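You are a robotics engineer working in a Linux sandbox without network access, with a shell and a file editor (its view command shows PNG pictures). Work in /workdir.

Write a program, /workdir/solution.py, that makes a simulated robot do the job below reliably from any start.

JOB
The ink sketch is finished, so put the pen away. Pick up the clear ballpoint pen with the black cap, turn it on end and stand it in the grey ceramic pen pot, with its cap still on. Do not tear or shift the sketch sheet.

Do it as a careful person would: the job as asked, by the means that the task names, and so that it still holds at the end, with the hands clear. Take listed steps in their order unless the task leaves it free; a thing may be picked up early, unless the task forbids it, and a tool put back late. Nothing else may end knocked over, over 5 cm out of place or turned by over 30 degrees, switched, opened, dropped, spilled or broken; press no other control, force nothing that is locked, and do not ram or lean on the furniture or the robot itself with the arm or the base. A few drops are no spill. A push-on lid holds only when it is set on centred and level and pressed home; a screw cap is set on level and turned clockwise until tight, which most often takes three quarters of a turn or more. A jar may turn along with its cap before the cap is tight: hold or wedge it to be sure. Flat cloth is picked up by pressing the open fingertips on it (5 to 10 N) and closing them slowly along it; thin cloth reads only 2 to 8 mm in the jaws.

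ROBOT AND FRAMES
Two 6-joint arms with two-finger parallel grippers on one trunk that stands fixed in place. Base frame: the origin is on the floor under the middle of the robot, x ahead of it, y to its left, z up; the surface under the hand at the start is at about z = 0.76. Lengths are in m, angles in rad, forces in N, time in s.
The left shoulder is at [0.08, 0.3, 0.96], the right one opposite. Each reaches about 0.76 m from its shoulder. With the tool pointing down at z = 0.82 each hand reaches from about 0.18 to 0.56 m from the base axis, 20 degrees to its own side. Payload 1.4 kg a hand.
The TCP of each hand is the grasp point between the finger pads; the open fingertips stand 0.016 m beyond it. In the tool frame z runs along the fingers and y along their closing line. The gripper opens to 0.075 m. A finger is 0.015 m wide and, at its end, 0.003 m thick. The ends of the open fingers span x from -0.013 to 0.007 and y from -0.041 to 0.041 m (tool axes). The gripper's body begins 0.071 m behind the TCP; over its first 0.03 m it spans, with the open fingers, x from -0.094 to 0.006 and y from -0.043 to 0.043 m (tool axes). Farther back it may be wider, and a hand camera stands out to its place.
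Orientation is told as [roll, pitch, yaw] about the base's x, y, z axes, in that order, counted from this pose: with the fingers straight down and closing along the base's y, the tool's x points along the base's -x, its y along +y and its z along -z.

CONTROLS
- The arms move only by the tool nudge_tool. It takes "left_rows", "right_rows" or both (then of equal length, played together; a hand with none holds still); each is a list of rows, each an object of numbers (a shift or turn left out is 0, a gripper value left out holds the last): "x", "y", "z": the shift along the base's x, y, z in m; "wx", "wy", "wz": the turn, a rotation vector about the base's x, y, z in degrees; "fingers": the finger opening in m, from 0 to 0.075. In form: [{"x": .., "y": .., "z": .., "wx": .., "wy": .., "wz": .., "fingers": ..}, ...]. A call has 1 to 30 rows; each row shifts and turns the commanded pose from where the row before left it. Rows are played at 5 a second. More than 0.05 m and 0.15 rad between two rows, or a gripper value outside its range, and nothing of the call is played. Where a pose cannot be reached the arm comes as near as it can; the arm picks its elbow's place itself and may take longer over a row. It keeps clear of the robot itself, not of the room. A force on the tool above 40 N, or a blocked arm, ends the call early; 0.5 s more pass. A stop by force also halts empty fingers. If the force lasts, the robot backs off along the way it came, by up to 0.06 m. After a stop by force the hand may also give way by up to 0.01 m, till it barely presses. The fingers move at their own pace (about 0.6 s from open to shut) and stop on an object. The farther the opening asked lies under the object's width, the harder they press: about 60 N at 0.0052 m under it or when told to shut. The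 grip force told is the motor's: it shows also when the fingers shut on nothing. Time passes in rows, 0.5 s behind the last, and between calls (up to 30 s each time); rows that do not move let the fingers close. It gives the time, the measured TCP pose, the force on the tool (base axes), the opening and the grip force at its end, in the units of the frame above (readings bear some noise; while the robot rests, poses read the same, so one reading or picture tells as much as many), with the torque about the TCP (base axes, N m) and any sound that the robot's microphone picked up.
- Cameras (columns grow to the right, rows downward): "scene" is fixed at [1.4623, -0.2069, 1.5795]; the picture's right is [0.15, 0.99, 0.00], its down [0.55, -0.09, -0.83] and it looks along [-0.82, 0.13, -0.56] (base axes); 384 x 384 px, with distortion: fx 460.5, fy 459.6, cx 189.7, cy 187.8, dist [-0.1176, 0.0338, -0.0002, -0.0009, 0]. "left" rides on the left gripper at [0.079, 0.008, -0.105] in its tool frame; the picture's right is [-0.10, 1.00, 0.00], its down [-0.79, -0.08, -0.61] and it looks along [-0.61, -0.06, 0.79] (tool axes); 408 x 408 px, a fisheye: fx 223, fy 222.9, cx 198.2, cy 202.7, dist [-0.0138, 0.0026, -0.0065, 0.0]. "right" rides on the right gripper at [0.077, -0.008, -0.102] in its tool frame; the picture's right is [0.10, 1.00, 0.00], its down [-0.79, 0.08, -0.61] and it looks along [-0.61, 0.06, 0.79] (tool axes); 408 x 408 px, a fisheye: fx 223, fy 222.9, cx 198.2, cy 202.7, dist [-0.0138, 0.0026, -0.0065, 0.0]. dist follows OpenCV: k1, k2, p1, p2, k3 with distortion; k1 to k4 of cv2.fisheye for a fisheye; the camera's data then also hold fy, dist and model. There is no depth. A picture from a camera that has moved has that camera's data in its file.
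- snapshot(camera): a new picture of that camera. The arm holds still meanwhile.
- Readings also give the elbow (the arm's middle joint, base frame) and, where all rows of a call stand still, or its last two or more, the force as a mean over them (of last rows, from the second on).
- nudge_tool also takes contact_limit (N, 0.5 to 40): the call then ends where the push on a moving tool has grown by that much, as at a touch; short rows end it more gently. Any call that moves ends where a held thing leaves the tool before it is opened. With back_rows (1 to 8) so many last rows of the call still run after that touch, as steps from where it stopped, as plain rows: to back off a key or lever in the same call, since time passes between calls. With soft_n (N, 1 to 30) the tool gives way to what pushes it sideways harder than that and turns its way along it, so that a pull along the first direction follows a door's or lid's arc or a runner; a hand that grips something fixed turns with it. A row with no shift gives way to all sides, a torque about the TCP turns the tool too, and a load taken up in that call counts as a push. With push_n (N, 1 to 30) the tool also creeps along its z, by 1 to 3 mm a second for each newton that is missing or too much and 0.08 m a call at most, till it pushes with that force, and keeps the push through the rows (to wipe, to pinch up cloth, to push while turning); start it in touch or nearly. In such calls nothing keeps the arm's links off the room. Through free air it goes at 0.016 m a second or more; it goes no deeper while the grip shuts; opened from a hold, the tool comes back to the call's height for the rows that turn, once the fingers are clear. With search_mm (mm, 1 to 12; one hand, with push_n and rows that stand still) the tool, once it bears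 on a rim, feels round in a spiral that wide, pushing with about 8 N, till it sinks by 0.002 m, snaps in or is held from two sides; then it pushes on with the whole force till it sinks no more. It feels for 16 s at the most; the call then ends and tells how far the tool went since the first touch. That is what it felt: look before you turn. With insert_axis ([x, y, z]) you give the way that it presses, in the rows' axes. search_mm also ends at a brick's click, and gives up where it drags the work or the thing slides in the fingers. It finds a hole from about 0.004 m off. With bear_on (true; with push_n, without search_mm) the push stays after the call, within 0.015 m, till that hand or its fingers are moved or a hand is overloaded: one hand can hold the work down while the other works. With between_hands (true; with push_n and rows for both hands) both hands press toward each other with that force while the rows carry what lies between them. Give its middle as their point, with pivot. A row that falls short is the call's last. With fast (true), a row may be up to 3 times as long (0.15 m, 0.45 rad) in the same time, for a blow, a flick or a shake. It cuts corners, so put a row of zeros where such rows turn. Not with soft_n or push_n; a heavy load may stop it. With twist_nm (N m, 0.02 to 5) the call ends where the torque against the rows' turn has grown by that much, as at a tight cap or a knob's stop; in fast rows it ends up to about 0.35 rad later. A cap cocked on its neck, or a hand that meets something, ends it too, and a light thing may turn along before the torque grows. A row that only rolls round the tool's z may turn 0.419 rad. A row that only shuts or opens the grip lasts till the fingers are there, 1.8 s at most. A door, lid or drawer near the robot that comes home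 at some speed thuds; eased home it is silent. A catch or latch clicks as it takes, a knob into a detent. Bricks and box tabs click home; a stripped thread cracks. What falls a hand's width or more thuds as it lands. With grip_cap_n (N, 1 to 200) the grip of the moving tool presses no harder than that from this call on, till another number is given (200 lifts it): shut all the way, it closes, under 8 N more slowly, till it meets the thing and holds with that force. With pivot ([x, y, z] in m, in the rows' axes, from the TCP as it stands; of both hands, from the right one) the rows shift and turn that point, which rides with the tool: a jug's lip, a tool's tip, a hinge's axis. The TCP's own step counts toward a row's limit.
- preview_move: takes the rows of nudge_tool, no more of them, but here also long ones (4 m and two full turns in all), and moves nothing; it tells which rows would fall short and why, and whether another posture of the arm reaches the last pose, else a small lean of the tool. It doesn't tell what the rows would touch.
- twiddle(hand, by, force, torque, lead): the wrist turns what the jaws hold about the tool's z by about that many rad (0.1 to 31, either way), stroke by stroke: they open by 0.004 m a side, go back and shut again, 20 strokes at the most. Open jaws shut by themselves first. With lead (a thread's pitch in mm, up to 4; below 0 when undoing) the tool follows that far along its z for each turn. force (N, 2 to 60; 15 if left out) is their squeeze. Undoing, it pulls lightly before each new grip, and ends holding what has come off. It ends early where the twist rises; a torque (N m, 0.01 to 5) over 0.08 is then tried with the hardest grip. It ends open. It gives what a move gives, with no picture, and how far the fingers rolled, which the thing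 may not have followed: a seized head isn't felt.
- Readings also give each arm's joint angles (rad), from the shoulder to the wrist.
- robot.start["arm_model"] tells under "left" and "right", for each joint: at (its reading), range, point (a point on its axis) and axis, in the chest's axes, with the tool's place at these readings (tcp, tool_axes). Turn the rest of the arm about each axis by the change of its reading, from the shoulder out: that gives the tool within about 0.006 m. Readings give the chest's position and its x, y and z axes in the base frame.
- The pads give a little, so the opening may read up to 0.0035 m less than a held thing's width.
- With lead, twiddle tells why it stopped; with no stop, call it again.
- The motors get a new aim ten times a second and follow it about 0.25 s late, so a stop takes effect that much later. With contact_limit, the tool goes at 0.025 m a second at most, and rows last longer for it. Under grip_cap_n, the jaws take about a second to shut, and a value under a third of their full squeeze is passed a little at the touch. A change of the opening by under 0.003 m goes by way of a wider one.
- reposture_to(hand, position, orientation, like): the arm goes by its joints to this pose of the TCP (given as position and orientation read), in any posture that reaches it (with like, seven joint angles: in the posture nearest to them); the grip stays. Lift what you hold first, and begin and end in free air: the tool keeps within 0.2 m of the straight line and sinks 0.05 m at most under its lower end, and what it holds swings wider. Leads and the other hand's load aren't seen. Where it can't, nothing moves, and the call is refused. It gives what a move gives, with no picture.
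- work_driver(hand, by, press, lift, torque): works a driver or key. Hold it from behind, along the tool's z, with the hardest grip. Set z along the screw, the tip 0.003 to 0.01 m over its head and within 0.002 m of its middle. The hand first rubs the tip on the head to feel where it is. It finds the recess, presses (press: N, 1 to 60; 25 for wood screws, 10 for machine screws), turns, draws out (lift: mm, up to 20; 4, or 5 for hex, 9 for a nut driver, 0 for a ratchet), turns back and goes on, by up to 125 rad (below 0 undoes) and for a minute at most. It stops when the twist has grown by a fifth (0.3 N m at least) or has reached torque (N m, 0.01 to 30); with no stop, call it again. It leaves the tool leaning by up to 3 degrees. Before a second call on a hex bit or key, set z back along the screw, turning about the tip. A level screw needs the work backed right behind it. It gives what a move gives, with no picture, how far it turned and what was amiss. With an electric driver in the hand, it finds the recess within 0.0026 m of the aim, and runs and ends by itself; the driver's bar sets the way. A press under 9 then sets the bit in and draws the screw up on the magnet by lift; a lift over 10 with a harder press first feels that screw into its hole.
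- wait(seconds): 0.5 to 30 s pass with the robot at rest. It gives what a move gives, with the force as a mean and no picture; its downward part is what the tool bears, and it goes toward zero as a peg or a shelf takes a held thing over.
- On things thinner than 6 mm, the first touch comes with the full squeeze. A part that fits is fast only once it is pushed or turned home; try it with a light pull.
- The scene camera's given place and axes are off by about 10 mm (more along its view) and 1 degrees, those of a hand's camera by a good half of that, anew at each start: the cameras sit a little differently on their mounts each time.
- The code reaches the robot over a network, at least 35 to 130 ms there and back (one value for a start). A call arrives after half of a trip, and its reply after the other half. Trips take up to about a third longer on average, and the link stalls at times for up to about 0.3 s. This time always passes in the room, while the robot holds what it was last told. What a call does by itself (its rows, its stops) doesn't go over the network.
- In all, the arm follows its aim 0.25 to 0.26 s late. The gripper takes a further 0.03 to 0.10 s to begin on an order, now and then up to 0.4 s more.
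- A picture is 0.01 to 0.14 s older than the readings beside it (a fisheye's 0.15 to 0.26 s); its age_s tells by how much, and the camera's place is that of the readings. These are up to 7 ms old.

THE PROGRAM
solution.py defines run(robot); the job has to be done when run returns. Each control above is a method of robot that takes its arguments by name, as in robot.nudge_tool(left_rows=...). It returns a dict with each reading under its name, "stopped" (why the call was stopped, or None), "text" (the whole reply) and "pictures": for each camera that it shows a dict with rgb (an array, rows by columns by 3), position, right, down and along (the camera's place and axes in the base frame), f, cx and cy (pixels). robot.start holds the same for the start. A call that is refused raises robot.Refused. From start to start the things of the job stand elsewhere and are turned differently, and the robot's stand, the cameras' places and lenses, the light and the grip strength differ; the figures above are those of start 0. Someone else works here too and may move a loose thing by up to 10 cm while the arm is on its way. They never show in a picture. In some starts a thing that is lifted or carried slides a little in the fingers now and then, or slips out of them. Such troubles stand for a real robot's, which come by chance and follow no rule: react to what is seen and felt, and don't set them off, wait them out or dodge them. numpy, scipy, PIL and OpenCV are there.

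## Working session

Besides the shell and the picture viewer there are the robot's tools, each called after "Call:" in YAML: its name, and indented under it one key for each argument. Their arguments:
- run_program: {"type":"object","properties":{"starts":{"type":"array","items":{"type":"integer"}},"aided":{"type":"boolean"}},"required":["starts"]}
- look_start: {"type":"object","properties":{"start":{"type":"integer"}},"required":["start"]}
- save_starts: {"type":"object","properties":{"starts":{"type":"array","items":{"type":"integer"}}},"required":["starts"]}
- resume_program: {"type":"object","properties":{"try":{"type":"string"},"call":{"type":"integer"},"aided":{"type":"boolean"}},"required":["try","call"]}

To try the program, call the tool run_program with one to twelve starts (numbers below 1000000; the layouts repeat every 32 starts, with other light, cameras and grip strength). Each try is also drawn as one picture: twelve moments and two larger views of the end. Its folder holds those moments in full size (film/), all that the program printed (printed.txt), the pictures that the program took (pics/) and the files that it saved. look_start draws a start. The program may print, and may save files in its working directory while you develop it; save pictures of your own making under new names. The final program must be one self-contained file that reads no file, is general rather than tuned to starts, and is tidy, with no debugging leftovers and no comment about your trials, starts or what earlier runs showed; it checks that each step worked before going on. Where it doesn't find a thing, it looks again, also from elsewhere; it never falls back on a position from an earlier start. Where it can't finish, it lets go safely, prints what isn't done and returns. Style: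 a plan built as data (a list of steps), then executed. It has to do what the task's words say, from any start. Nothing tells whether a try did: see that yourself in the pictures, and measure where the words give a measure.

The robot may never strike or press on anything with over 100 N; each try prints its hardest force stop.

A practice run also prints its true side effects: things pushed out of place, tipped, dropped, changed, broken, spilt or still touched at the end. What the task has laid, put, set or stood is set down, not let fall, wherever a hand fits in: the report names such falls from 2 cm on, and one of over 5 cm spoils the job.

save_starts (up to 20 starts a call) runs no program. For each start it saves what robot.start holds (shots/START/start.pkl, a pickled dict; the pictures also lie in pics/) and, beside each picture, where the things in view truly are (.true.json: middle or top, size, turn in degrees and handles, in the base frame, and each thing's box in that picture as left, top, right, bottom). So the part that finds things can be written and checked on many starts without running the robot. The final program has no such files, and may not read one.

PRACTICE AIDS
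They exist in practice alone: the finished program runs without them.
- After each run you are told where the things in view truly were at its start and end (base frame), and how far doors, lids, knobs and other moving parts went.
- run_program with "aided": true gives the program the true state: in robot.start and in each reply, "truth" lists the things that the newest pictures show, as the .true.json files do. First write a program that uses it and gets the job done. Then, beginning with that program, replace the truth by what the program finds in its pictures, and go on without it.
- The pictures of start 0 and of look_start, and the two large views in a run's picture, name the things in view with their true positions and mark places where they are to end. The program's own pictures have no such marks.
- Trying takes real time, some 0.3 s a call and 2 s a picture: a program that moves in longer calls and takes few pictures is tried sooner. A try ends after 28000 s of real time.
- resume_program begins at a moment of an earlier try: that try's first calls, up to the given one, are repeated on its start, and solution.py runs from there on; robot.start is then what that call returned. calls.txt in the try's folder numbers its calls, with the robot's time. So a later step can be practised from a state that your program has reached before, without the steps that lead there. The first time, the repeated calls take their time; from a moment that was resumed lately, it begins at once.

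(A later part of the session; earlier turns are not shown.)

```bash
cd /workdir; cat src/a_head.py src/b_view.py src/c_pen.py src/d_pot.py src/d_qcheck.py
```

```text
"""Stand the capped ballpoint pen in the pen pot.

The hands look the table over, a plan is built as a list of steps, and the steps are run.
Where no single hand can both take the pen and reach the pot, the plan has one hand lay the
pen on a free spot of the table from which it is taken again. Every step checks its outcome;
after a setback the robot looks again and plans anew.
"""
from collections import namedtuple

import cv2
import numpy as np
from scipy import ndimage
from scipy.optimize import least_squares
from scipy.spatial.transform import Rotation

TABLE_Z = 0.76
UP = np.array([0.0, 0.0, 1.0])
WOOD_REDNESS = 0.85                 # the logarithm of red over blue, where the table top does not shine

PEN_AXIS_Z = TABLE_Z + 0.005
BARREL = 0.126                      # from the writing tip to the mouth of the cap
CAP = 0.038

POT_RADIUS = 0.034
POT_WALL = 0.004
POT_HEIGHT = 0.090
POT_DEPTH = 0.086

PINCH = 0.012                       # how far beyond the TCP a thing lying on the table is held
SHOULDER_Y = {"left": 0.3, "right": -0.3}

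Pen = namedtuple("Pen", "mouth heading score")      # heading: from the cap toward the tip
Pot = namedtuple("Pot", "rim axis score")           # rim: the middle of the opening
Pose = namedtuple("Pose", "point yaw pitch")        # of the pinch; pitch swings the fingers off the camera's side
Grip = namedtuple("Grip", "to_tip tip_side lean")   # tip_side: the camera is over the tip, not over the cap
Step = namedtuple("Step", "action side details")


class Setback(Exception):
    """A step did not turn out as planned."""


def level(angle):
    """The horizontal unit vector(s) at this azimuth."""
    angle = np.asarray(angle, float)
    return np.stack([np.cos(angle), np.sin(angle), np.zeros_like(angle)], -1)


def azimuth(vector):
    return np.arctan2(vector[..., 1], vector[..., 0])


def unit(vector):
    return vector / (np.linalg.norm(vector, axis=-1, keepdims=True) + 1e-12)


def wrap(angle):
    return (angle + np.pi) % (2 * np.pi) - np.pi


def grid(*axes):
    """Every combination of the given values, one flat array per axis."""
    return [a.ravel() for a in np.meshgrid(*axes, indexing="ij")]


# ---------------------------------------------------------------- pictures

def colour_gains(picture):
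    """The gains that undo a camera's colour cast, from a picture that shows much of the table's wood."""
    soft = cv2.GaussianBlur(np.asarray(picture["rgb"], np.float32), (0, 0), 1.5)
    redness = np.log((soft[..., 0] + 1) / (soft[..., 2] + 1))
    wood = (redness > 0.35) & (soft[..., 0] > 60)
    cast = np.clip(np.percentile(redness[wood], 80) - WOOD_REDNESS, -0.35, 0.25) if wood.mean() > 0.05 else 0.0
    return np.exp([-cast / 2, 0, cast / 2])


class View:
    """One picture, with what is needed to look up points of the base frame in it."""

    def __init__(self, picture, gains):
        rgb = cv2.GaussianBlur(np.asarray(picture["rgb"] * gains, np.float32), (0, 0), 0.5)
        self.place = np.array(picture["position"], float)
        self.axes = np.array([picture["right"], picture["down"], picture["along"]], float)
        self.focal = np.array([picture["f"], picture.get("fy", picture["f"])])
        self.centre = np.array([picture["cx"], picture["cy"]])
        self.dist = np.array(picture.get("dist", np.zeros(4)), float)
        self.fisheye = picture.get("model") == "fisheye"
        self.light = np.log(rgb.max(axis=2) + 8)
        soft = cv2.GaussianBlur(rgb, (0, 0), 0.7)
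        self.warmth = (soft[..., 0] - soft[..., 2]) / (soft[..., 0] + soft[..., 2] + 16)
        self.wood = np.clip((self.warmth - 0.2) / 0.08, 0, 1)
        wood_light = np.median(self.light[self.wood == 1]) if (self.wood == 1).any() else np.log(150)
        self.blue = np.log(rgb[..., 2] + 8)
        self.paper = np.clip((self.blue - wood_light + 0.25) / 0.15, 0, 1)
        self.surface = cv2.morphologyEx(np.maximum(self.wood, self.paper).astype(np.float32),
                                        cv2.MORPH_CLOSE, np.ones((3, 3), np.uint8))
        self.clear = np.ones(rgb.shape[:2], np.float32)
        if self.fisheye:
            rows, columns = np.indices(self.clear.shape)
            radius = np.hypot(columns - self.centre[0], rows - self.centre[1])
            self.clear[radius > 1.02 * self.focal[0]] = 0

    def project(self, points):
        q = (np.asarray(points) - self.place) @ self.axes.T
        side = np.hypot(q[..., 0], q[..., 1]) + 1e-9
        angle = np.arctan2(side, q[..., 2])
        if self.fisheye:
            t, terms = np.minimum(angle, 1.4), self.dist[3::-1]
        else:
            t, terms = np.tan(np.minimum(angle, 0.9)), self.dist[1::-1]
        radius = t * np.polyval(np.append(terms, 1.0), t * t)
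        return self.centre + self.focal * q[..., :2] * (radius / side)[..., None]

    @staticmethod
    def read(layer, pixels):
        """A layer's values at (column, row) places; NaN outside the picture."""
        pixels = np.asarray(pixels)
        return ndimage.map_coordinates(layer, [pixels[..., 1], pixels[..., 0]], order=1, cval=np.nan)

    def sample(self, layer, points):
        """A layer's values at points of the base frame; NaN where they are out of sight."""
        pixels = self.project(points)
        return np.where(self.read(self.clear, pixels) > 0.5, self.read(layer, pixels), np.nan)

    def hide_gripper(self, tcp, axes, opening):
        """Mark the pixels that show the camera's own gripper."""
        gap = opening / 2
        finger = np.array([[0.002, gap, 0.018], [0.002, gap + 0.003, 0.018], [-0.013, gap, 0.012],
                           [0.007, gap + 0.024, -0.052], [0.007, gap + 0.024, -0.064],
                           [0.007, gap, -0.064], [-0.07, gap, -0.071], [-0.07, gap + 0.03, -0.071]])
        palm = np.array([[0.007, y, z] for y in (-0.07, -0.03, 0, 0.03, 0.07) for z in (-0.062, -0.14)])
        body = np.zeros(self.clear.shape, np.uint8)
        for part in (finger, finger * [1, -1, 1], palm):
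            pixels = self.project(tcp + part @ axes.T).round().astype(np.int32)
            cv2.fillConvexPoly(body, cv2.convexHull(pixels), 1)
        self.clear[cv2.dilate(body, np.ones((3, 3), np.uint8)) > 0] = 0


class Mount:
    """Where a hand's camera really sits, learned from the fingertips in its pictures."""

    SHIFTS = np.stack(grid(*[np.arange(-0.014, 0.0141, 0.001)] * 2, np.arange(-0.016, 0.0161, 0.002)), -1)
    SIGHT = np.array([[0, 1, 0], [0.85, 0, 0.53], [-0.53, 0, 0.85]])    # across and along the view
    PICTURES = 6

    def __init__(self):
        self.votes = np.zeros(len(self.SHIFTS))
        self.count = 0

    def learn(self, view, tcp, axes, opening):
        if self.count >= self.PICTURES or opening < 0.025:
            return
        gap = opening / 2
        share = np.linspace(0.05, 1, 6)[:, None]
        outer = (1 - share) * [0.002, gap + 0.002, 0.017] + share * [0.006, gap + 0.007, -0.012]
        inner = (1 - share) * [0.000, gap, 0.016] + share * [-0.026, gap, -0.004]
        outline = np.vstack([outer, inner, np.tile([0.002, gap + 0.001, 0.0175], (2, 1))])
        outward = np.repeat([[0, 0.0009, 0], [0, -0.0009, 0], [0.001, 0, 0.001]], [6, 6, 2], axis=0)
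        outline, outward = (np.vstack([p, p * [1, -1, 1]]) for p in (outline, outward))
        points = outline - (self.SHIFTS @ self.SIGHT)[:, None]
        outside, inside = (view.read(view.light, view.project(tcp + (points + side * outward) @ axes.T))
                           for side in (1, -1))
        self.votes += np.clip(np.nan_to_num(outside - inside), -0.3, 1.0).mean(axis=1)
        self.count += 1

    @property
    def shift(self):
        """From the camera's given place to its real one, in tool axes."""
        weight = np.clip(self.votes - 0.9 * self.votes.max(), 0, None)
        return weight @ self.SHIFTS @ self.SIGHT / (weight.sum() + 1e-9)


def table_points(step):
    """A square grid over the part of the table that the hands can reach."""
    x, y = np.meshgrid(np.arange(0.08, 0.92, step), np.arange(-0.68, 0.68, step), indexing="ij")
    return np.stack([x, y, np.full_like(x, TABLE_Z)], -1)


def seen_mean(values, least, otherwise=0.0):
    """The mean along the last axis, where at least that share of the values was in sight."""
    seen = np.isfinite(values)
    mean = np.where(seen, values, 0).sum(-1) / np.maximum(seen.sum(-1), 1)
    return np.where(seen.mean(-1) >= least, mean, otherwise)


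# ---------------------------------------------------------------- finding the pen

def valley(view, layer, points, sideways):
    """How much lower a layer is at the points than on the lower of their two sides."""
    return np.fmin(view.sample(layer, points + sideways), view.sample(layer, points - sideways)) \
        - view.sample(layer, points)


def barrel_shows(view, points, across, pixel, contrast=1.0):
    """0 to 1: does a clear barrel with its line of ink run through each point?"""
    ink = valley(view, view.light, points, (0.002 + 1.3 * pixel) * across)
    grey = valley(view, view.warmth, points, (0.004 + 1.3 * pixel) * across)
    on_paper = valley(view, view.blue, points, (0.003 + 1.3 * pixel) * across) * view.sample(view.paper, points)
    shows = np.maximum(np.maximum(ink, 0) / 0.25 + np.maximum(grey, 0) / 0.15, on_paper / 0.1)
    return np.clip(shows / contrast, 0, 1)


def pen_score(view, middles, headings, contrast=1.0):
    """0 to 1: is there a black cap at each middle, with a clear, inked barrel running on from it?"""
    along = level(headings)[:, None]
    across = level(headings + np.pi / 2)[:, None]
    middles = middles[:, None]
    pixel = np.linalg.norm(middles - view.place, axis=-1, keepdims=True) / view.focal[0]

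    cap = middles + np.linspace(-0.014, 0.014, 5)[:, None] * along
    core = np.fmin(*(view.sample(view.light, cap + side * 0.002 * across) for side in (-1, 1)))
    flank = np.fmin(*(view.sample(view.light, cap + side * (0.008 + pixel) * across) for side in (-1, 1)))
    narrow = seen_mean(np.clip((flank - core) / (0.5 * contrast), 0, 1), 0.5)
    beyond = view.sample(view.light, middles + np.array([-0.034, -0.030, 0.029, 0.033])[:, None] * along)
    short = seen_mean(np.clip((beyond - seen_mean(core, 0.1)[:, None]) / 0.5, 0, 1), 0.5)

    barrel = middles + np.linspace(0.042, 0.124, 18)[:, None] * along
    return narrow * (0.4 + 0.6 * short) * seen_mean(barrel_shows(view, barrel, across, pixel, contrast), 0.6)


def lies_on_table(view, middle, heading):
    """0 to 1: is there wood or paper on both sides of such a pen?"""
    line = middle + np.linspace(-0.025, 0.14, 20)[:, None] * level(heading)
    sides = [view.sample(view.surface, line + side * 0.016 * level(heading + np.pi / 2)) for side in (-1, 1)]
    return float(np.clip((min(seen_mean(side, 0.25, 0.7) for side in sides) - 0.3) / 0.45, 0, 1))


def dark_spots(view, count):
    """The places on the table that look most like something small and black."""
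    step = 0.002
    points = table_points(step) + (PEN_AXIS_Z - TABLE_Z) * UP
    offset = points - view.place
    light = view.sample(view.light, points)
    seen = np.isfinite(light) & (np.hypot(offset[..., 0], offset[..., 1]) < -2.2 * offset[..., 2])
    light = np.where(seen, light, 0).astype(np.float32)
    closed = cv2.morphologyEx(light, cv2.MORPH_CLOSE, cv2.getStructuringElement(cv2.MORPH_ELLIPSE, (13, 13)))
    dark = ndimage.gaussian_filter(np.clip(closed - light, 0, 1.2) * seen, 0.005 / step)
    surface = ndimage.uniform_filter(np.where(seen, view.sample(view.surface, points), 0.5), 21)
    dark *= np.clip((surface - 0.3) / 0.35, 0, 1)
    peaks = (dark == ndimage.maximum_filter(dark, 7)) & (dark > 0.15)
    return points[peaks][np.argsort(-dark[peaks])[:count]]


def best_pen_near(view, middle, headings, forward, sideways, contrast=1.0):
    heading, a, b = grid(headings, forward, sideways)
    middles = middle + a[:, None] * level(heading) + b[:, None] * level(heading + np.pi / 2)
    scores = pen_score(view, middles, heading, contrast)
    best = np.argmax(scores)
    return middles[best], heading[best], scores[best]


def cap_middle(view, middle, heading):
    """Slide a cap's length along the pen to where it covers the dark stretch best."""
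    along, across = level(heading), level(heading + np.pi / 2)
    stations = np.arange(-0.050, 0.0501, 0.001)
    strip = middle + stations[:, None, None] * along + np.linspace(-0.002, 0.002, 5)[:, None] * across
    light = seen_mean(view.sample(view.light, strip), 0.5, np.nan)
    if np.isfinite(light).sum() < 40:
        return middle
    black, bright = np.nanpercentile(light, [20, 85])
    dark = np.nan_to_num(np.clip(2 - 4 * (light - black) / (bright - black + 0.01), -1, 1))
    cover = np.convolve(dark, np.hanning(round(CAP * 1000) + 18) ** 0.3, "same")
    return middle + stations[np.argmax(cover)] * along


def polish_pen(view, middle, heading):
    """The pen's exact place, from a rough one."""
    middle, heading, _ = best_pen_near(view, middle, heading + np.radians(np.arange(-3, 3.1, 0.75)),
                                       [-0.006, 0, 0.006], np.arange(-0.004, 0.0041, 0.001), 2.0)
    middle, heading, _ = best_pen_near(view, cap_middle(view, middle, heading),
                                       heading + np.radians(np.arange(-1.5, 1.6, 0.25)),
                                       [0], np.arange(-0.002, 0.0021, 0.0005), 4.0)
    score = float(pen_score(view, middle[None], np.array([heading]))[0])
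    return Pen(middle + CAP / 2 * level(heading), wrap(heading), score)


def pen_by_cap(view, near):
    """The pen within a few centimetres of a given one, as placed by its cap."""
    middle, heading, _ = best_pen_near(
        view, near.mouth - CAP / 2 * level(near.heading), near.heading + np.radians(np.arange(-9, 9.1, 1.5)),
        np.arange(-0.036, 0.037, 0.009), np.arange(-0.03, 0.031, 0.002))
    return polish_pen(view, middle, heading)


def pen_by_tip(view, near):
    """The pen within a few centimetres of a given one, as placed by its barrel and where that ends."""
    heading, sideways = grid(near.heading + np.radians(np.arange(-9, 9.1, 0.75)), np.arange(-0.025, 0.0251, 0.001))
    along, across = level(heading)[:, None], level(heading + np.pi / 2)[:, None]
    stations = np.arange(-0.02, BARREL + 0.05, 0.002)
    mouths = near.mouth + BARREL / 2 * (level(near.heading) - along) + sideways[:, None, None] * across
    points = mouths + stations[:, None] * along
    pixel = np.linalg.norm(points - view.place, axis=-1, keepdims=True) / view.focal[0]
    in_sight = np.minimum(*(view.sample(view.clear, points + side * 0.006 * across) for side in (-1, 1)))
    best = np.argmax(np.nansum(barrel_shows(view, points, across, pixel, 4.0) * in_sight, axis=-1))
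    shows = barrel_shows(view, points[best], across[best], pixel[best])
    end = np.clip(stations[np.argmax(np.nancumsum(shows - 0.35))], BARREL - 0.035, BARREL + 0.035)
    line = seen_mean(shows[np.abs(stations - end + 0.04) < 0.04], 0.6)
    beyond = seen_mean(shows[np.abs(stations - end - 0.008) < 0.008], 0.5, 1.0)
    return Pen(mouths[best, 0] + (end - BARREL) * along[best, 0], wrap(heading[best]), float(line ** 2 * (1 - beyond)))


def find_pen(view, near=None):
    """The pen where it lies on the table, or None. A place where it is expected is tried first."""
    found = []
    if near is not None:
        to_camera = view.place - near.mouth
        cap_foreshortened = to_camera @ level(near.heading) > 1.15 * to_camera[2]
        pen = pen_by_tip(view, near) if cap_foreshortened else pen_by_cap(view, near)
        if pen.score > 0.7:
            return pen
        found.append(pen._replace(score=pen.score + 0.2))
    for spot in dark_spots(view, 12):
        middle, heading, score = best_pen_near(view, spot, np.radians(np.arange(0, 360, 1.5)),
                                               [-0.008, 0, 0.008], [-0.003, 0, 0.003])
        if score > 0.2:
            pen = polish_pen(view, middle, heading)
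            found.append(pen._replace(score=pen.score * lies_on_table(view, middle, heading)))
    pen = max(found, key=lambda p: p.score, default=None)
    return pen if pen and pen.score > 0.55 else None


# ---------------------------------------------------------------- finding the pot

def pot_frame(view, rim, axis):
    """Unit vectors in the plane of the opening: away from the camera, and across."""
    across = unit(np.cross(axis, rim - view.place))
    return np.cross(across, axis), across


def pot_outline(view, rim, axis, grow=0.0):
    """Points round the pot's silhouette, for one rim or a column of them."""
    away, across = pot_frame(view, rim, axis)
    lean = np.arcsin(np.minimum(POT_RADIUS / np.abs(((rim - view.place) * away).sum(-1)), 0.6))[..., None]
    arc, side = np.linspace(-1, 1, 15), np.linspace(0.1, 0.85, 8)
    edge = np.pi / 2 + lean
    angle = np.concatenate([arc * edge, edge + 0 * side, -edge + 0 * side,
                            np.pi + arc[2:-2] * (np.pi - edge)], -1)[..., None]
    depth = np.concatenate([0 * arc - grow, side * POT_HEIGHT, side * POT_HEIGHT,
                            0 * arc[2:-2] + POT_HEIGHT - 0.002 + grow])[:, None]
    radial = np.cos(angle) * away[..., None, :] + np.sin(angle) * across[..., None, :]
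    return rim[..., None, :] + (POT_RADIUS + grow) * radial - depth * axis


def pot_ring(view, rim, axis, radius):
    """Points round the opening, beginning on the far side."""
    away, across = pot_frame(view, rim, axis)
    angle = np.radians(np.arange(0, 360, 15))[:, None]
    return rim[..., None, :] + radius * (np.cos(angle) * away[..., None, :] + np.sin(angle) * across[..., None, :])


def pot_score(view, rim, axis, slack):
    """0 to 1: is there a grey cylinder of the pot's size under each rim, standing on the table?"""
    inside, outside = (pot_outline(view, rim, axis, side * slack) for side in (-1, 1))
    warmth = view.sample(view.warmth, inside)
    warmer = (view.sample(view.warmth, outside) - warmth) / 0.1
    differs = np.abs(view.sample(view.light, outside) - view.sample(view.light, inside)) / 0.4
    edge = np.clip(np.maximum(warmer, np.minimum(differs, 0.7)), 0, 1) * np.clip((0.22 - warmth) / 0.12, 0, 1)
    mouth = pot_ring(view, rim, axis, 0.016)[..., ::3, :]
    body = np.concatenate([mouth - depth * axis for depth in (0, 0.025, 0.05, 0.07)], -2)
    grey = seen_mean(np.clip((0.2 - view.sample(view.warmth, body)) / 0.1, 0, 1), 0.2)
    dark = seen_mean(np.clip((np.log(190) - view.sample(view.light, mouth)) / 0.3, 0, 1), 0.3)
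    footing = seen_mean(view.sample(view.surface, outside[..., -11:, :]), 0.3, 0.8)
    return seen_mean(edge, 0.3) * grey * dark * (0.4 + 0.6 * footing)


def lip_score(view, rim, axis, slack):
    """0 to 1: is there a lip that is brighter than the opening it runs round?"""
    lip, within = (view.sample(view.light, pot_ring(view, rim, axis, POT_RADIUS - inset))
                   for inset in (POT_WALL / 2, POT_WALL + slack))
    return seen_mean(np.clip((lip - within) / 0.2, 0, 1), 0.2, 0.5)


def fit_pot(view, rim, doubt):
    """Pull the pot's outline and the inner edge of its lip onto the edges in the picture."""
    def shape(values, grow=0.0):
        centre, axis = rim + values[:3], unit(np.append(values[3:], 1.0))
        return view.project(np.vstack([pot_outline(view, centre, axis, grow),
                                       pot_ring(view, centre, axis, POT_RADIUS - POT_WALL - grow)]))

    values = np.zeros(5)
    scale = view.focal[0] / np.linalg.norm(rim - view.place)
    for reach in np.minimum([0.012, 0.007, 0.004, 0.003], doubt):
        pixels = shape(values)
        tangent = unit(np.gradient(pixels, axis=0))
        normal = unit(shape(values, 0.002) - pixels)
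        ring = slice(len(pixels) - 24, None)
        across = tangent[ring] @ [[0, 1], [-1, 0]]
        normal[ring] = across * -np.sign((across * normal[ring]).sum(-1, keepdims=True))
        offsets = np.linspace(-1, 1, 25) * max(reach * scale, 2.0)
        probes = pixels[:, None] + offsets[:, None] * normal[:, None]
        inner, outer = probes - normal[:, None], probes + normal[:, None]
        brighter = view.read(view.light, outer) - view.read(view.light, inner)
        strength = 3 * (view.read(view.warmth, outer) - view.read(view.warmth, inner)) + 0.4 * np.abs(brighter)
        strength[ring] = brighter[ring] * (reach < 0.005)
        strength = np.nan_to_num(strength * view.read(view.clear, inner) * view.read(view.clear, outer))
        best = strength.argmax(axis=1)
        weight = np.clip(strength.max(axis=1) / 0.3, 0, 1) * np.isfinite(view.read(view.light, pixels))
        edges = probes[np.arange(len(best)), best]

        def misfit(v):
            return np.concatenate([weight * ((shape(v) - edges) * normal).sum(-1), v / [0.1, 0.1, 0.015, 0.06, 0.06]])

        values = least_squares(misfit, values, loss="cauchy", x_scale=[0.01, 0.01, 0.01, 0.1, 0.1]).x
    return rim + values[:3], unit(np.append(values[3:], 1.0))


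def find_pot(view, near=None):
    """The pot, anywhere on the table or within a few centimetres of a given rim, or None."""
    if near is None:
        step, starts = 0.007, []
        rims = table_points(step).reshape(-1, 3) + POT_HEIGHT * UP
        rims = rims[view.sample(view.warmth, rims) < 0.2]
    else:
        step, starts = 0.005, [(near + height * UP, 0.004) for height in (-0.005, 0, 0.005)]
        rims = near + np.stack(grid(*[np.arange(-0.03, 0.031, step)] * 2, [-0.01, 0, 0.01]), -1)
    scores = pot_score(view, rims, UP, step)
    while len(starts) < 4 and len(scores) and scores.max() > 0.35:
        best = rims[np.argmax(scores)]
        starts.append((best, 0.012))
        scores[np.linalg.norm(rims - best, axis=1) < 0.06] = 0
    found = []
    for start, doubt in starts:
        rim, axis = fit_pot(view, start, doubt)
        slack = 0.001 + 2 * np.linalg.norm(rim - view.place) / view.focal[0]
        outline = pot_score(view, rim, axis, slack)
        score = outline * min(0.4 + 0.8 * lip_score(view, rim, axis, slack), 1)
        if (score if near is None else outline) > 0.55 and abs(rim[2] - TABLE_Z - POT_HEIGHT) < 0.05:
            found.append(Pot(rim, axis, float(score)))
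    return max(found, key=lambda pot: pot.score, default=None)


# ---------------------------------------------------------------- the pen and the pot together

def ink_line(view, starts, ends, shares):
    """Points along lines, and how strongly a thin dark line shows at each."""
    points = starts[..., None, :] + shares[:, None] * (ends - starts)[..., None, :]
    sideways = unit(np.cross((ends - starts)[..., None, :], points - view.place))
    pixel = np.linalg.norm(points - view.place, axis=-1, keepdims=True) / view.focal[0]
    return points, valley(view, view.light, points, (0.002 + 1.3 * pixel) * sideways)


def pen_shows(view, pot, pinch, tip):
    """How strongly the held pen shows against the pot's opening, and in front of its near wall."""
    across = unit(np.cross(tip - pinch, tip - view.place))
    at_pinch, at_tip = grid(np.arange(-0.002, 0.0021, 0.001), np.arange(-0.012, 0.0121, 0.0005))
    points, ink = ink_line(view, pinch + at_pinch[:, None] * across, tip + at_tip[:, None] * across,
                           np.arange(0.15, 1.0, 0.007))
    best = np.argmax(seen_mean(np.clip(ink, 0, 0.6), 0.3))
    rays, ink = points[best] - view.place, np.nan_to_num(ink[best])
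    away, _ = pot_frame(view, pot.rim, pot.axis)
    slope = (rays @ pot.axis) / (rays @ away)
    over_rim = (view.place - pot.rim) @ pot.axis + slope * ((pot.rim - view.place) @ away)
    opening = (over_rim > 0) & (over_rim + slope * (POT_RADIUS - POT_WALL) < 0)
    near_wall = over_rim - slope * POT_RADIUS < -0.003
    print(f"  enters: inside {np.median(ink[opening]) if opening.any() else 0:.2f} ({opening.sum()}) before {np.median(ink[near_wall]) if near_wall.any() else 0:.2f} ({near_wall.sum()}) off {at_tip[best]:.4f}")  # DEBUG
    return [np.median(ink[part]) if part.any() else 0.0 for part in (opening, near_wall)]


def standing_score(view, pot):
    """0 to 1: does a pen with a black cap lean out of the pot, from its floor over its rim?"""
    toward, foot, askew = grid(np.radians(np.arange(0, 360, 3)), [0.027, 0.02, 0.01, 0.0], [-0.3, 0, 0.3])
    tips = pot.rim - POT_DEPTH * pot.axis - foot[:, None] * level(toward + askew)
    along = unit(pot.rim + 0.027 * level(toward) - tips)
    points = tips[:, None] + (BARREL + np.array([0.005, 0.012, 0.019, 0.026, 0.033]))[:, None] * along[:, None]
    sideways = unit(np.cross(along[:, None], points - view.place))
    pixel = np.linalg.norm(points - view.place, axis=-1, keepdims=True) / view.focal[0]
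    core = np.fmin(*(view.sample(view.light, points + side * 0.002 * sideways) for side in (-1, 1)))
    flank = np.fmin(*(view.sample(view.light, points + side * (0.009 + pixel) * sideways) for side in (-1, 1)))
    cap = seen_mean(np.clip((flank - core) / 0.6, 0, 1), 0.7)
    band = (tips + (BARREL + CAP + 0.016) * along)[:, None] + np.linspace(-0.016, 0.016, 9)[:, None] * sideways[:, -1:]
    short = np.clip((view.sample(view.light, band).min(-1) - seen_mean(core, 0.1)) / 0.5, 0, 1)
    return np.nan_to_num(cap * short).max()
```

```bash
cd /workdir; cat src/e_table.py src/f_arm.py src/g_plan.py
```

```text
# ---------------------------------------------------------------- free room on the table

def chart(views, points, pen):
    """For a grid of table points: how near one camera came, and what is blocked, under something bulky, paper."""
    nearest = np.full(points.shape[:2], np.inf)
    wood, flat = np.zeros((2,) + nearest.shape, bool)
    for view in views:
        surface = view.sample(view.surface, points)
        distance = np.linalg.norm(points - view.place, axis=-1)
        better = np.isfinite(surface) & (distance < np.minimum(nearest, 0.6))
        nearest[better] = distance[better]
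        flat[better] = surface[better] > 0.5
        wood[better] = view.sample(view.wood, points[better]) > 0.5
    seen = np.isfinite(nearest)
    paper = ndimage.binary_opening(ndimage.binary_closing(flat & ~wood), np.ones((7, 7)))
    free = flat & (wood | ndimage.binary_dilation(paper, iterations=2))
    if pen is not None:
        offset = points - pen.mouth
        along, across = offset @ level(pen.heading), offset @ level(pen.heading + np.pi / 2)
        free |= (np.abs(across) < 0.04) & (along > -CAP - 0.03) & (along < BARREL + 0.03)
    free = ~ndimage.binary_opening(~free, np.ones((2, 2)))
    regions, _ = ndimage.label(ndimage.binary_opening(free, np.ones((7, 7))))
    top = np.zeros(free.shape, np.uint8)
    if regions.any():
        largest = regions == np.argmax(np.bincount(regions.ravel())[1:]) + 1
        cv2.fillConvexPoly(top, cv2.convexHull(np.argwhere(largest)[:, ::-1].astype(np.int32)), 1)
    things = ndimage.binary_erosion(top, iterations=4) & seen & ~free
    border = paper & ndimage.binary_dilation(ndimage.binary_opening(wood, np.ones((5, 5))), iterations=6)
    return nearest, seen & (~free | (top == 0) | border), ndimage.binary_opening(things, np.ones((4, 4))), paper


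class TableMap:
    """How far each place is from the table's edge, from things, and from the sheet's border with its holders."""

    STEP = 0.004

    def __init__(self, views_by_hand, pen, snags, earlier):
        self.snags = snags              # for each side, the poses where its hand was held back
        points = table_points(self.STEP)
        self.origin = points[0, 0]
        distance, *masks = map(np.array, zip(*(chart(views, points, pen) for views in views_by_hand)))
        trusted = distance < 1.3 * distance.min(axis=0)
        blocked, bulky, paper = ((mask & trusted).any(axis=0) for mask in masks)
        self.bulky = bulky | earlier.bulky if earlier else bulky
        self.clearance = self.distance_from(blocked | self.bulky | ~trusted.any(axis=0))
        self.headroom = self.distance_from(self.bulky)
        self.off_paper = self.distance_from(paper)

    def distance_from(self, taken):
        """A function that tells how far points lie from the taken cells."""
        layer = ndimage.distance_transform_edt(~taken) * self.STEP if taken.any() else np.ones(taken.shape)

        def distance(points):
            cells = np.moveaxis((points - self.origin)[..., :2] / self.STEP, -1, 0)
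            return ndimage.map_coordinates(layer, cells, order=0, mode="nearest")

        return distance


# ---------------------------------------------------------------- the arms

def tool_axes(pose):
    """The tool's x, y and z axes as the columns of a matrix, for one pose or many."""
    yaw, pitch = np.broadcast_arrays(pose.yaw, pose.pitch)
    sine, cosine = np.sin(pitch)[..., None], np.cos(pitch)[..., None]
    return np.stack([-cosine * level(yaw) - sine * UP, level(yaw + np.pi / 2),
                     sine * level(yaw) - cosine * UP], -1)


def shifted(pose, shift):
    return pose._replace(point=pose.point + shift)


def apart(first, second):
    """How unlike two poses are, in m; a radian counts as 0.1 m."""
    return np.linalg.norm(first.point - second.point, axis=-1) \
        + 0.1 * (np.abs(wrap(first.yaw - second.yaw)) + np.abs(first.pitch - second.pitch))


def waypoints(start, goals, pace):
    """Poses along straight lines from the start through the goals, at most `pace` apart."""
    poses = [start]
    for goal in goals:
        last = poses[-1]
        turn = np.hypot(goal.yaw - last.yaw, goal.pitch - last.pitch)
        count = int(max(np.linalg.norm(goal.point - last.point) / pace, turn / 0.1)) + 1
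        poses += [Pose(*(a + (b - a) * (k + 1) / count for a, b in zip(last, goal))) for k in range(count)]
    return poses


def shoulder(side):
    return np.array([0.06, SHOULDER_Y[side], 0.96])


def hand_parts(pose):
    """The middles and radii of balls that outline the fingers, the gripper's body, the wrist and the camera."""
    balls = np.array([[x, side * y, z, radius] for side in (-1, 1) for x, y, z, radius in [
        (0, 0.02, -0.005, 0.008), (-0.04, 0.02, -0.035, 0.012), (0, 0.045, -0.075, 0.015),
        (-0.045, 0.045, -0.08, 0.015), (-0.085, 0.03, -0.083, 0.017)]]
        + [[-0.044, 0, -0.125, 0.05], [-0.044, 0, -0.166, 0.04], [0.078, 0, -0.104, 0.025]])
    places = np.einsum("...ij,kj->...ki", tool_axes(pose), balls[:, :3] - [0, 0, PINCH])
    return pose.point[..., None, :] + places, balls[:, 3]


def reach_margin(side, pose):
    """Roughly how far, in m, a pose lies inside what the arm can do without meeting the chest."""
    axes = tool_axes(pose)
    x, z = axes[..., 0], axes[..., 2]
    wrist = pose.point - (0.1663 + PINCH) * z - 0.044 * x - shoulder(side)
    ahead, aside = level(azimuth(wrist)), level(azimuth(wrist) + np.pi / 2)
    slope = np.arctan2(z[..., 2], (z * ahead).sum(-1))
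    swing = np.arcsin((z * aside).sum(-1))
    unrolled = np.sin(slope)[..., None] * ahead - np.cos(slope)[..., None] * UP
    roll = np.arctan2((np.cross(unrolled, x) * z).sum(-1), (unrolled * x).sum(-1))

    out = (wrist * ahead).sum(-1) - 0.02 - 0.074 * np.cos(slope)
    up = wrist[..., 2] - 0.074 * np.sin(slope)
    span, upper, fore = np.hypot(out, up), 0.264, 0.2522
    bend = np.arccos(np.clip((span ** 2 - upper ** 2 - fore ** 2) / (2 * upper * fore), -1, 1))
    upper_slope = np.arctan2(up, out) + np.arctan2(fore * np.sin(bend), upper + fore * np.cos(bend))
    nod = upper_slope - bend - 0.24 - slope
    spare_turn = np.minimum.reduce([1.536 - np.abs(nod), 1.5 - np.abs(swing), 2.06 - np.abs(roll),
                                    1.9 - np.abs(azimuth(wrist))])

    parts, radii = hand_parts(pose)
    from_chest = np.linalg.norm(parts - np.clip(parts, [-0.03, -0.41, 0.82], [0.165, 0.41, 0.90]), axis=-1)
    return np.minimum.reduce([upper + fore - span, span - 0.12, 0.12 * spare_turn, (from_chest - radii).min(-1)])


def pen_direction(grip, axes):
    """From the pinch toward the tip of the held pen."""
    return axes @ [np.cos(grip.lean) * (1 if grip.tip_side else -1), 0, np.sin(grip.lean)]


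def lowest_point(pose, grip):
    """The height of the lowest part of the hand and of the pen in it."""
    parts, radii = hand_parts(pose)
    hanging = 0.006
    if grip:
        dip = -pen_direction(grip, tool_axes(pose))[..., 2]
        hanging = hanging + np.maximum(grip.to_tip * dip, (grip.to_tip - BARREL - CAP) * dip)
    return np.minimum((parts[..., 2] - radii).min(-1), pose.point[..., 2] - hanging)


def route(side, start, goal, grip, random):
    """Poses that lead from start to goal, in reach and over what stands on the table: up, across and down."""
    floor = np.array([lowest_point(start, grip), np.inf, np.inf, lowest_point(goal, grip)])
    floor = np.minimum(floor, TABLE_Z + POT_HEIGHT + 0.025)[:, None]

    def cost(ways):
        legs = np.diff(ways, axis=1)
        samples = ways[:, :-1, None] + np.linspace(0, 1, 9)[:, None] * legs[:, :, None]
        poses = Pose(samples[..., :3], samples[..., 3], samples[..., 4])
        margin = reach_margin(side, poses)
        tight = (30 * np.maximum(0.025 - margin, 0)) ** 2 + 100 * np.maximum(0.008 - margin, 0)
        low = (20 * np.maximum(floor - lowest_point(poses, grip), 0)) ** 2
        return np.linalg.norm(legs * [1, 1, 1, 0.1, 0.1], axis=-1).sum(-1) + 0.8 * (tight + low).sum((1, 2))

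    def improved(way):
        spread = np.array([[0, 0, 0, 0, 0], [0, 0, 0.05, 0, 0.15], [0.04, 0.04, 0.05, 0.3, 0.3],
                           [0, 0, 0.05, 0, 0.15], [0, 0, 0, 0, 0]])
        for scale in (1, 1, 0.8, 0.6, 0.4, 0.25, 0.15):
            ways = way + scale * spread * np.vstack([np.zeros((1, 5, 5)), random.normal(size=(100, 5, 5))])
            way = ways[np.argmin(cost(ways))]
        return way

    first, last = (np.array([*pose.point, pose.yaw, pose.pitch]) for pose in (start, goal))
    ways = np.array([improved(np.array([first, first, (first + last) / 2, last, last])) for _ in range(4)])
    return [Pose(stop[:3], stop[3], stop[4]) for stop in ways[np.argmin(cost(ways)), 1:]]


class Hand:
    """One arm. Its joints are soft, so the pose it is aimed at is kept apart from the one it reads."""

    def __init__(self, robot, side):
        self.robot, self.side = robot, side
        self.mount = Mount()
        self.gains = colour_gains(robot.start["pictures"][side])
        self.random = np.random.default_rng(0)
        self.grip = None                # how it holds the pen, if it does
        self.trim = -0.005 * UP         # how far the aim has to lie from the goal of a descent
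        self.snags = []                 # the poses where it was held back
        self.popped = False             # a cap was heard to come loose
        self.note(robot.start)
        self.aim_tcp, self.aim_axes = self.tcp, self.axes

    def note(self, reading):
        turn = Rotation.from_euler("xyz", reading[self.side + "_orientation"])
        self.tcp = np.array(reading[self.side + "_position"], float)
        self.axes = turn.as_matrix() * [-1, 1, -1]
        self.opening = reading[self.side + "_gripper_width"]

    def unwound(self, pose):
        """The same pose, with its yaw on the turn that the wrist can make."""
        ahead = azimuth(pose.point - shoulder(self.side))
        return pose._replace(yaw=ahead + wrap(pose.yaw - ahead))

    def pose_of(self, tcp, axes):
        yaw = azimuth(axes[:, 1]) - np.pi / 2
        return self.unwound(Pose(tcp + PINCH * axes[:, 2], yaw, np.arctan2(axes[:, 2] @ level(yaw), -axes[2, 2])))

    @property
    def pose(self):
        return self.pose_of(self.tcp, self.axes)

    @property
    def aim(self):
        return self.pose_of(self.aim_tcp, self.aim_axes)

    @property
    def lag(self):
        """How far the hand stands above its aim."""
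        return self.tcp[2] - self.aim_tcp[2]

    @property
    def holds_pen(self):
        return 0.003 < self.opening < 0.013

    @property
    def pen_line(self):
        """Where the held pen is pinched, and where its tip should be."""
        pinch = self.pose.point
        return pinch, pinch + self.grip.to_tip * pen_direction(self.grip, self.axes)

    def play(self, rows, **options):
        """Play some rows. Tells what went wrong, if anything did."""
        reading = self.robot.nudge_tool(**{self.side + "_rows": rows}, **options)
        self.note(reading)
        self.popped = self.popped or "pop" in str(reading.get("heard"))
        signs = [sign for sign in ("out of reach", "leant on something") if sign in reading["text"]]
        if np.linalg.norm(self.tcp - self.aim_tcp) > 0.035:
            signs.append("held back")
        if reading["stopped"] or signs:
            self.aim_tcp, self.aim_axes = self.tcp, self.axes
        return reading["stopped"] or ", ".join(signs)

    def follow(self, poses):
        """Aim at one pose after another. Tells what went wrong, if anything did."""
        for first in range(0, len(poses), 29):
            rows = []
            for pose in poses[first:first + 29]:
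                axes = tool_axes(pose)
                tcp = pose.point - PINCH * axes[:, 2]
                twist = Rotation.from_matrix(axes @ self.aim_axes.T).as_rotvec(degrees=True)
                rows.append(dict(zip(("x", "y", "z", "wx", "wy", "wz"), map(float, [*(tcp - self.aim_tcp), *twist]))))
                self.aim_tcp, self.aim_axes = tcp, axes
            trouble = self.play(rows + [{"x": 0.0}])
            if trouble:
                return trouble
        return ""

    def move(self, *goals, pace=0.03):
        """Shift the aim through some poses along straight lines; back off a little where that fails."""
        poses = waypoints(self.aim, map(self.unwound, goals), pace)
        trouble = self.follow(poses[1:])
        if self.grip and ("held thing" in trouble or not self.holds_pen):
            raise Setback("the pen slipped from the fingers")
        if trouble:
            self.snags.append(self.pose)
            reached = np.argmin([apart(pose, self.pose) for pose in poses[1:]])
            self.follow(waypoints(self.aim, poses[reached::-1][:4], pace)[1:])
            raise Setback(f"the {self.side} hand did not finish its move ({trouble})")

    def travel(self, goal):
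        self.move(*route(self.side, self.aim, self.unwound(goal), self.grip, self.random))
        self.trim = -0.005 * UP

    def lift(self, height, pace=0.02):
        self.move(shifted(self.aim, height * UP), pace=pace)

    def fingers(self, opening):
        self.play([{"fingers": opening}] * 3, grip_cap_n=25)

    def come_down(self, goal, run_up=0.03):
        """Reach a pose from above: the joints' friction then always leaves the hand off by the same."""
        above = shifted(goal, self.trim + run_up * UP)
        if self.aim.point[2] < above.point[2] - 0.01:
            self.lift(above.point[2] - self.aim.point[2])
        self.move(above)
        self.lift(-run_up, pace=0.005)
        if self.lag > 0.015:
            self.snags.append(self.pose)
            raise Setback(f"something is in the {self.side} hand's way")
        self.trim = self.aim.point - self.pose.point

    def sink(self, lowest, pace=0.002):
        """Creep down to a height, or until something bears the hand. Tells whether something does."""
        heights, lags = [self.pose.point[2]], [self.lag]
        while heights[-1] > lowest + 0.0004:
            self.lift(-np.clip(0.7 * (heights[-1] - lowest), 0.0008, pace))
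            heights.append(self.pose.point[2])
            lags.append(self.lag)
            still = [lag for lag, height in zip(lags, heights) if height < heights[-1] + 0.0008]
            pressed = lags[-1] - max(np.median(lags[:3]), 0.004)
            if pressed > (0.006 if lags[-1] - still[0] > 0.005 else 0.009):
                self.lift(0.004)
                return True
        return False

    def ease_off(self):
        """Raise the aim until the hand begins to follow, so that the fingers drag nothing along as they open."""
        borne = self.tcp[2]
        self.lift(max(self.lag, 0))
        for _ in range(8):
            if self.tcp[2] < borne + 0.0012:
                self.lift(0.002)

    def look(self):
        view = View(self.robot.snapshot(camera=self.side)["pictures"][self.side], self.gains)
        self.mount.learn(view, self.tcp, self.axes, self.opening)
        view.place += self.axes @ self.mount.shift
        view.hide_gripper(self.tcp, self.axes, self.opening)
        return view


# ---------------------------------------------------------------- planning

HOVER = 0.07                        # above the pen, for the first close look
RIM_GAP = 0.02                      # between the pen's tip and the rim, on the way in
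STAND_OFF = 0.07                    # short of the pot, for the close look
ROOMY = 0.03                        # a margin that needs no bettering
CAP_GAP = 0.036                     # from the pinch to the cap, which the fingers must not wedge off

STANDING_GRIPS = [Grip(BARREL - CAP_GAP, True, np.radians(lean)) for lean in (20, 10)]
CARRYING_GRIPS = [Grip(to_tip, tip_side, np.radians(lean)) for to_tip in (BARREL - CAP_GAP, 0.065, 0.04)
                  for tip_side in (False, True) for lean in (0, 10, -10, 20, -20, 30, -30)]


def grip_pose(grip, pen, height=0.0):
    """The pose that pinches a lying pen, or one above it. The fingers lean toward the tip."""
    point = pen.mouth + (BARREL - grip.to_tip) * level(pen.heading) + height * UP
    if grip.tip_side:
        return Pose(point, pen.heading + np.pi, -grip.lean)
    return Pose(point, pen.heading, grip.lean)


def entry_pose(grip, rim, yaw, tilt, height, short=0.0):
    """The pose that holds the pen on end, its tip at a height over the rim and so far short of the pot."""
    behind = short + (grip.to_tip - POT_DEPTH / 2) * np.sin(tilt)
    point = rim - np.multiply.outer(behind, np.ones(3)) * level(yaw) \
        + np.multiply.outer(height + grip.to_tip * np.cos(tilt), UP)
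    return Pose(point, yaw, np.pi / 2 - grip.lean + tilt)


def hand_room(pose, beside):
    """How far the hand stays from things as tall as the pot, given how far places lie beside them."""
    parts, radii = hand_parts(pose)
    over = parts[..., 2] - TABLE_Z - POT_HEIGHT
    return (np.hypot(np.maximum(beside(parts), 0), np.maximum(over, 0)) - radii).min(-1)


def beside_pot(pot):
    return lambda points: np.linalg.norm((points - pot.rim)[..., :2], axis=-1) - POT_RADIUS


def merit(margin):
    """Margins as scores to be added up: 0 when roomy, falling ever faster as they shrink."""
    return -np.maximum(1 - margin / ROOMY, 0) ** 2


def strict_merit(margin):
    return np.where(margin > 0.003, 3 * merit(margin), -np.inf)


def reach_merit(side, *poses):
    return strict_merit(np.minimum.reduce([reach_margin(side, pose) for pose in poses]))


def room_merit(side, pose, table):
    """How well a pose keeps off what stands on the table, and off where the hand was held back before."""
    snagged = sum(np.maximum(1 - apart(pose, snag) / 0.2, 0) for snag in table.snags[side])
    return merit(hand_room(pose, table.headroom)) - 5 * snagged


def grip_merit(side, grip, pen, table, pot):
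    """How well a hand can take, or lay down, a pen that lies there."""
    low = grip_pose(grip, pen)
    score = reach_merit(side, low, shifted(low, HOVER * UP)) + room_merit(side, low, table)
    return score + strict_merit(hand_room(low, beside_pot(pot))) if pot else score


def best_entry(side, grip, pot, table):
    """The merit, yaw and tilt of the best way for a hand to bring the pen into the pot."""
    turn, tilt = np.radians(grid(np.arange(-90, 91, 5), [0, -8, 8, 15]))
    yaw = azimuth(pot.rim - shoulder(side)) + turn
    rim = np.append(pot.rim[:2], TABLE_Z + POT_HEIGHT)
    short, over, inside = (entry_pose(grip, rim, yaw, tilt, *where)
                           for where in ((RIM_GAP, STAND_OFF), (RIM_GAP + 0.02,), (-POT_DEPTH,)))
    stretch = max(np.linalg.norm((rim - shoulder(side))[:2]) - 0.6, 0)
    scores = reach_merit(side, short, over, inside) + room_merit(side, inside, table) \
        - 0.2 * turn ** 2 - 5 * np.abs(tilt) - 30 * stretch
    best = np.argmax(scores)
    return scores[best], yaw[best], tilt[best]


def way_out(side, pose):
    """Where the open fingers go from the standing pen: back along themselves, or more upward near the chest."""
    back = np.linspace(0.1, 0, 5)[:, None]
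    ways = shifted(pose, (0.1 - back) * UP - back * tool_axes(pose)[:, 2])
    return pose._replace(point=ways.point[np.argmax(np.minimum(reach_margin(side, ways), ROOMY))])


def lookouts(side, pot, table):
    """Poses beside the pot from which a pen that stands in it shows above the rim."""
    rim = np.append(pot.rim[:2], TABLE_Z + POT_HEIGHT)
    yaws = azimuth(rim - shoulder(side)) + np.radians(np.arange(-80, 81, 20))
    poses = [Pose(rim - 0.11 * level(yaw) + height * UP, yaw, np.radians(70))
             for yaw in yaws for height in (0.07, 0.09)]
    return [pose for pose in poses if reach_margin(side, pose) > 0.01 and hand_room(pose, table.headroom) > 0.02]


def resting_places(table, pot, origin):
    """Ways for the pen to lie on a free spot, and the merit of each: best on bare wood, on the way to the pot."""
    points = table_points(0.016).reshape(-1, 3) + (PEN_AXIS_Z - TABLE_Z) * UP
    points = points[table.clearance(points) > 0.02]
    index, heading = grid(np.arange(len(points)), np.radians(np.arange(-180, 180, 10)))
    line = points[index, None] + np.linspace(-CAP, BARREL, 9)[:, None] * level(heading)[:, None]
    clearance = table.clearance(line).min(-1)
    if pot:
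        clearance = np.minimum(clearance, beside_pot(pot)(line).min(-1) - 0.05)
    free = clearance > 0.015
    scores = 8 * merit(clearance[free] / 2) - 4 * (table.off_paper(line[free]) == 0).any(-1)
    mouths, goal = points[index[free]], pot.rim if pot else origin
    way = np.linalg.norm(mouths - origin, axis=-1) + np.linalg.norm(mouths - goal, axis=-1)
    return Pen(mouths, heading[free], 1.0), scores - 10 * (way - np.linalg.norm(goal - origin))


def best_place(places, scores):
    best = np.argmax(scores)
    return scores[best], Pen(places.mouth[best], places.heading[best], 1.0)


def make_plan(pen, pot, table, held, regrasp):
    """The steps that take the pen to the pot, from the table or from the hand that holds it."""
    finishers = {(side, grip): best_entry(side, grip, pot, table)[0] - 1.5 * rank
                 for side in SHOULDER_Y for rank, grip in enumerate(STANDING_GRIPS)}
    finishers = {hold: score for hold, score in finishers.items() if score > -np.inf}
    if held:
        starters = {held: 0.0}
    else:
        starters = {(side, grip): grip_merit(side, grip, pen, table, pot) - grip.lean ** 2 + 5 * grip.to_tip
                    for side in SHOULDER_Y for grip in CARRYING_GRIPS}

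    def opening(side, grip):
        return [] if held else [Step("pick", side, {"grip": grip})]

    def ending(side):
        return [Step("stand", side, {}), Step("confirm", side, {}), Step("park", side, {})]

    options = [(starters[hold] + finishers[hold], opening(*hold) + ending(hold[0]))
               for hold in finishers if hold in starters and not regrasp]
    places, place_scores = resting_places(table, pot, pen.mouth)
    if len(place_scores):
        retake = {hold: score + grip_merit(*hold, places, table, pot) for hold, score in finishers.items()}
        for giver in sorted(starters, key=starters.get, reverse=True)[:12]:
            laying = starters[giver] + place_scores + grip_merit(*giver, places, table, pot)
            for (taker, grip), taking in retake.items():
                score, place = best_place(places, laying + taking)
                relay = [Step("lay", giver[0], {"place": place}), Step("pick", taker, {"grip": grip})]
                options.append((score - 2, opening(*giver) + relay + ending(taker)))
    score, plan = max(options, key=lambda option: option[0], default=(-np.inf, []))
    return plan if score > -np.inf else []


def make_retreat(pen, pot, table, held, anywhere):
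    """The steps that leave the hands empty and clear when the job cannot be finished."""
    parking = [Step("park", side, {}) for side in SHOULDER_Y]
    if not held:
        return parking
    places, scores = resting_places(table, pot, pen.mouth)
    if anywhere or not len(scores):
        return [Step("set_down", held[0], {})] + parking
    _, place = best_place(places, scores + grip_merit(*held, places, table, pot))
    return [Step("lay", held[0], {"place": place})] + parking
```

```bash
cd /workdir; ls runs | tail -30; grep -H "enters" runs/03[678]*/printed.txt | sed 's/printed.txt//' | head -80; cat dev/show.py
```

```text
034_start774359
035_start24
035_start25
035_start26
035_start27
035_start28
035_start29
035_start30
035_start31
035_start880005
035_start890012
035_start900020
035_start910009
036_start27
036_start29
036_start30
036_start31
036_start880005
037_start31
037_start32063
037_start32091
037_start32125
037_start32158
037_start32165
037_start32212
037_start880005
038_start14
038_start3
038_start32212
038_start7
"""show.py run idx... : pictures with pot fit / pen fit"""
from vis import *
def views(run):
    mounts={}; out={}
    for i,c,p,o,T in shots('/workdir/runs/'+run):
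        if not i: mounts['g'+c]=colour_gains(p)
        if i: out[i]=(mk(c,p,o,mounts),c,o,T)
    return out
if __name__=='__main__':
    ims=[]; mode=sys.argv[1]; V=None
    for a in sys.argv[2:]:
        if 'start' in a: V=views(a); run=a; continue
        v,c,o,T=V[int(a)]; pen=pot=None
        if mode=='pot': pot=find_pot(v,np.array(T['pen pot']['centre'])+.045*UP) if 'pen pot' in T else find_pot(v); t=pot_err(pot,T)
        elif mode=='pen': pen=find_pen(v); t=pen_err(pen,T)
        else: t=''
        ims.append(draw(v,pen,pot,k=2,txt=f'{run} {a} {t}'))
    ims=[cv2.resize(i,(544,544),interpolation=cv2.INTER_AREA) if len(ims)<=6 else cv2.resize(i,(420,420),interpolation=cv2.INTER_AREA) for i in ims]
    sheet(ims,3 if len(ims)<=6 else 4)
```

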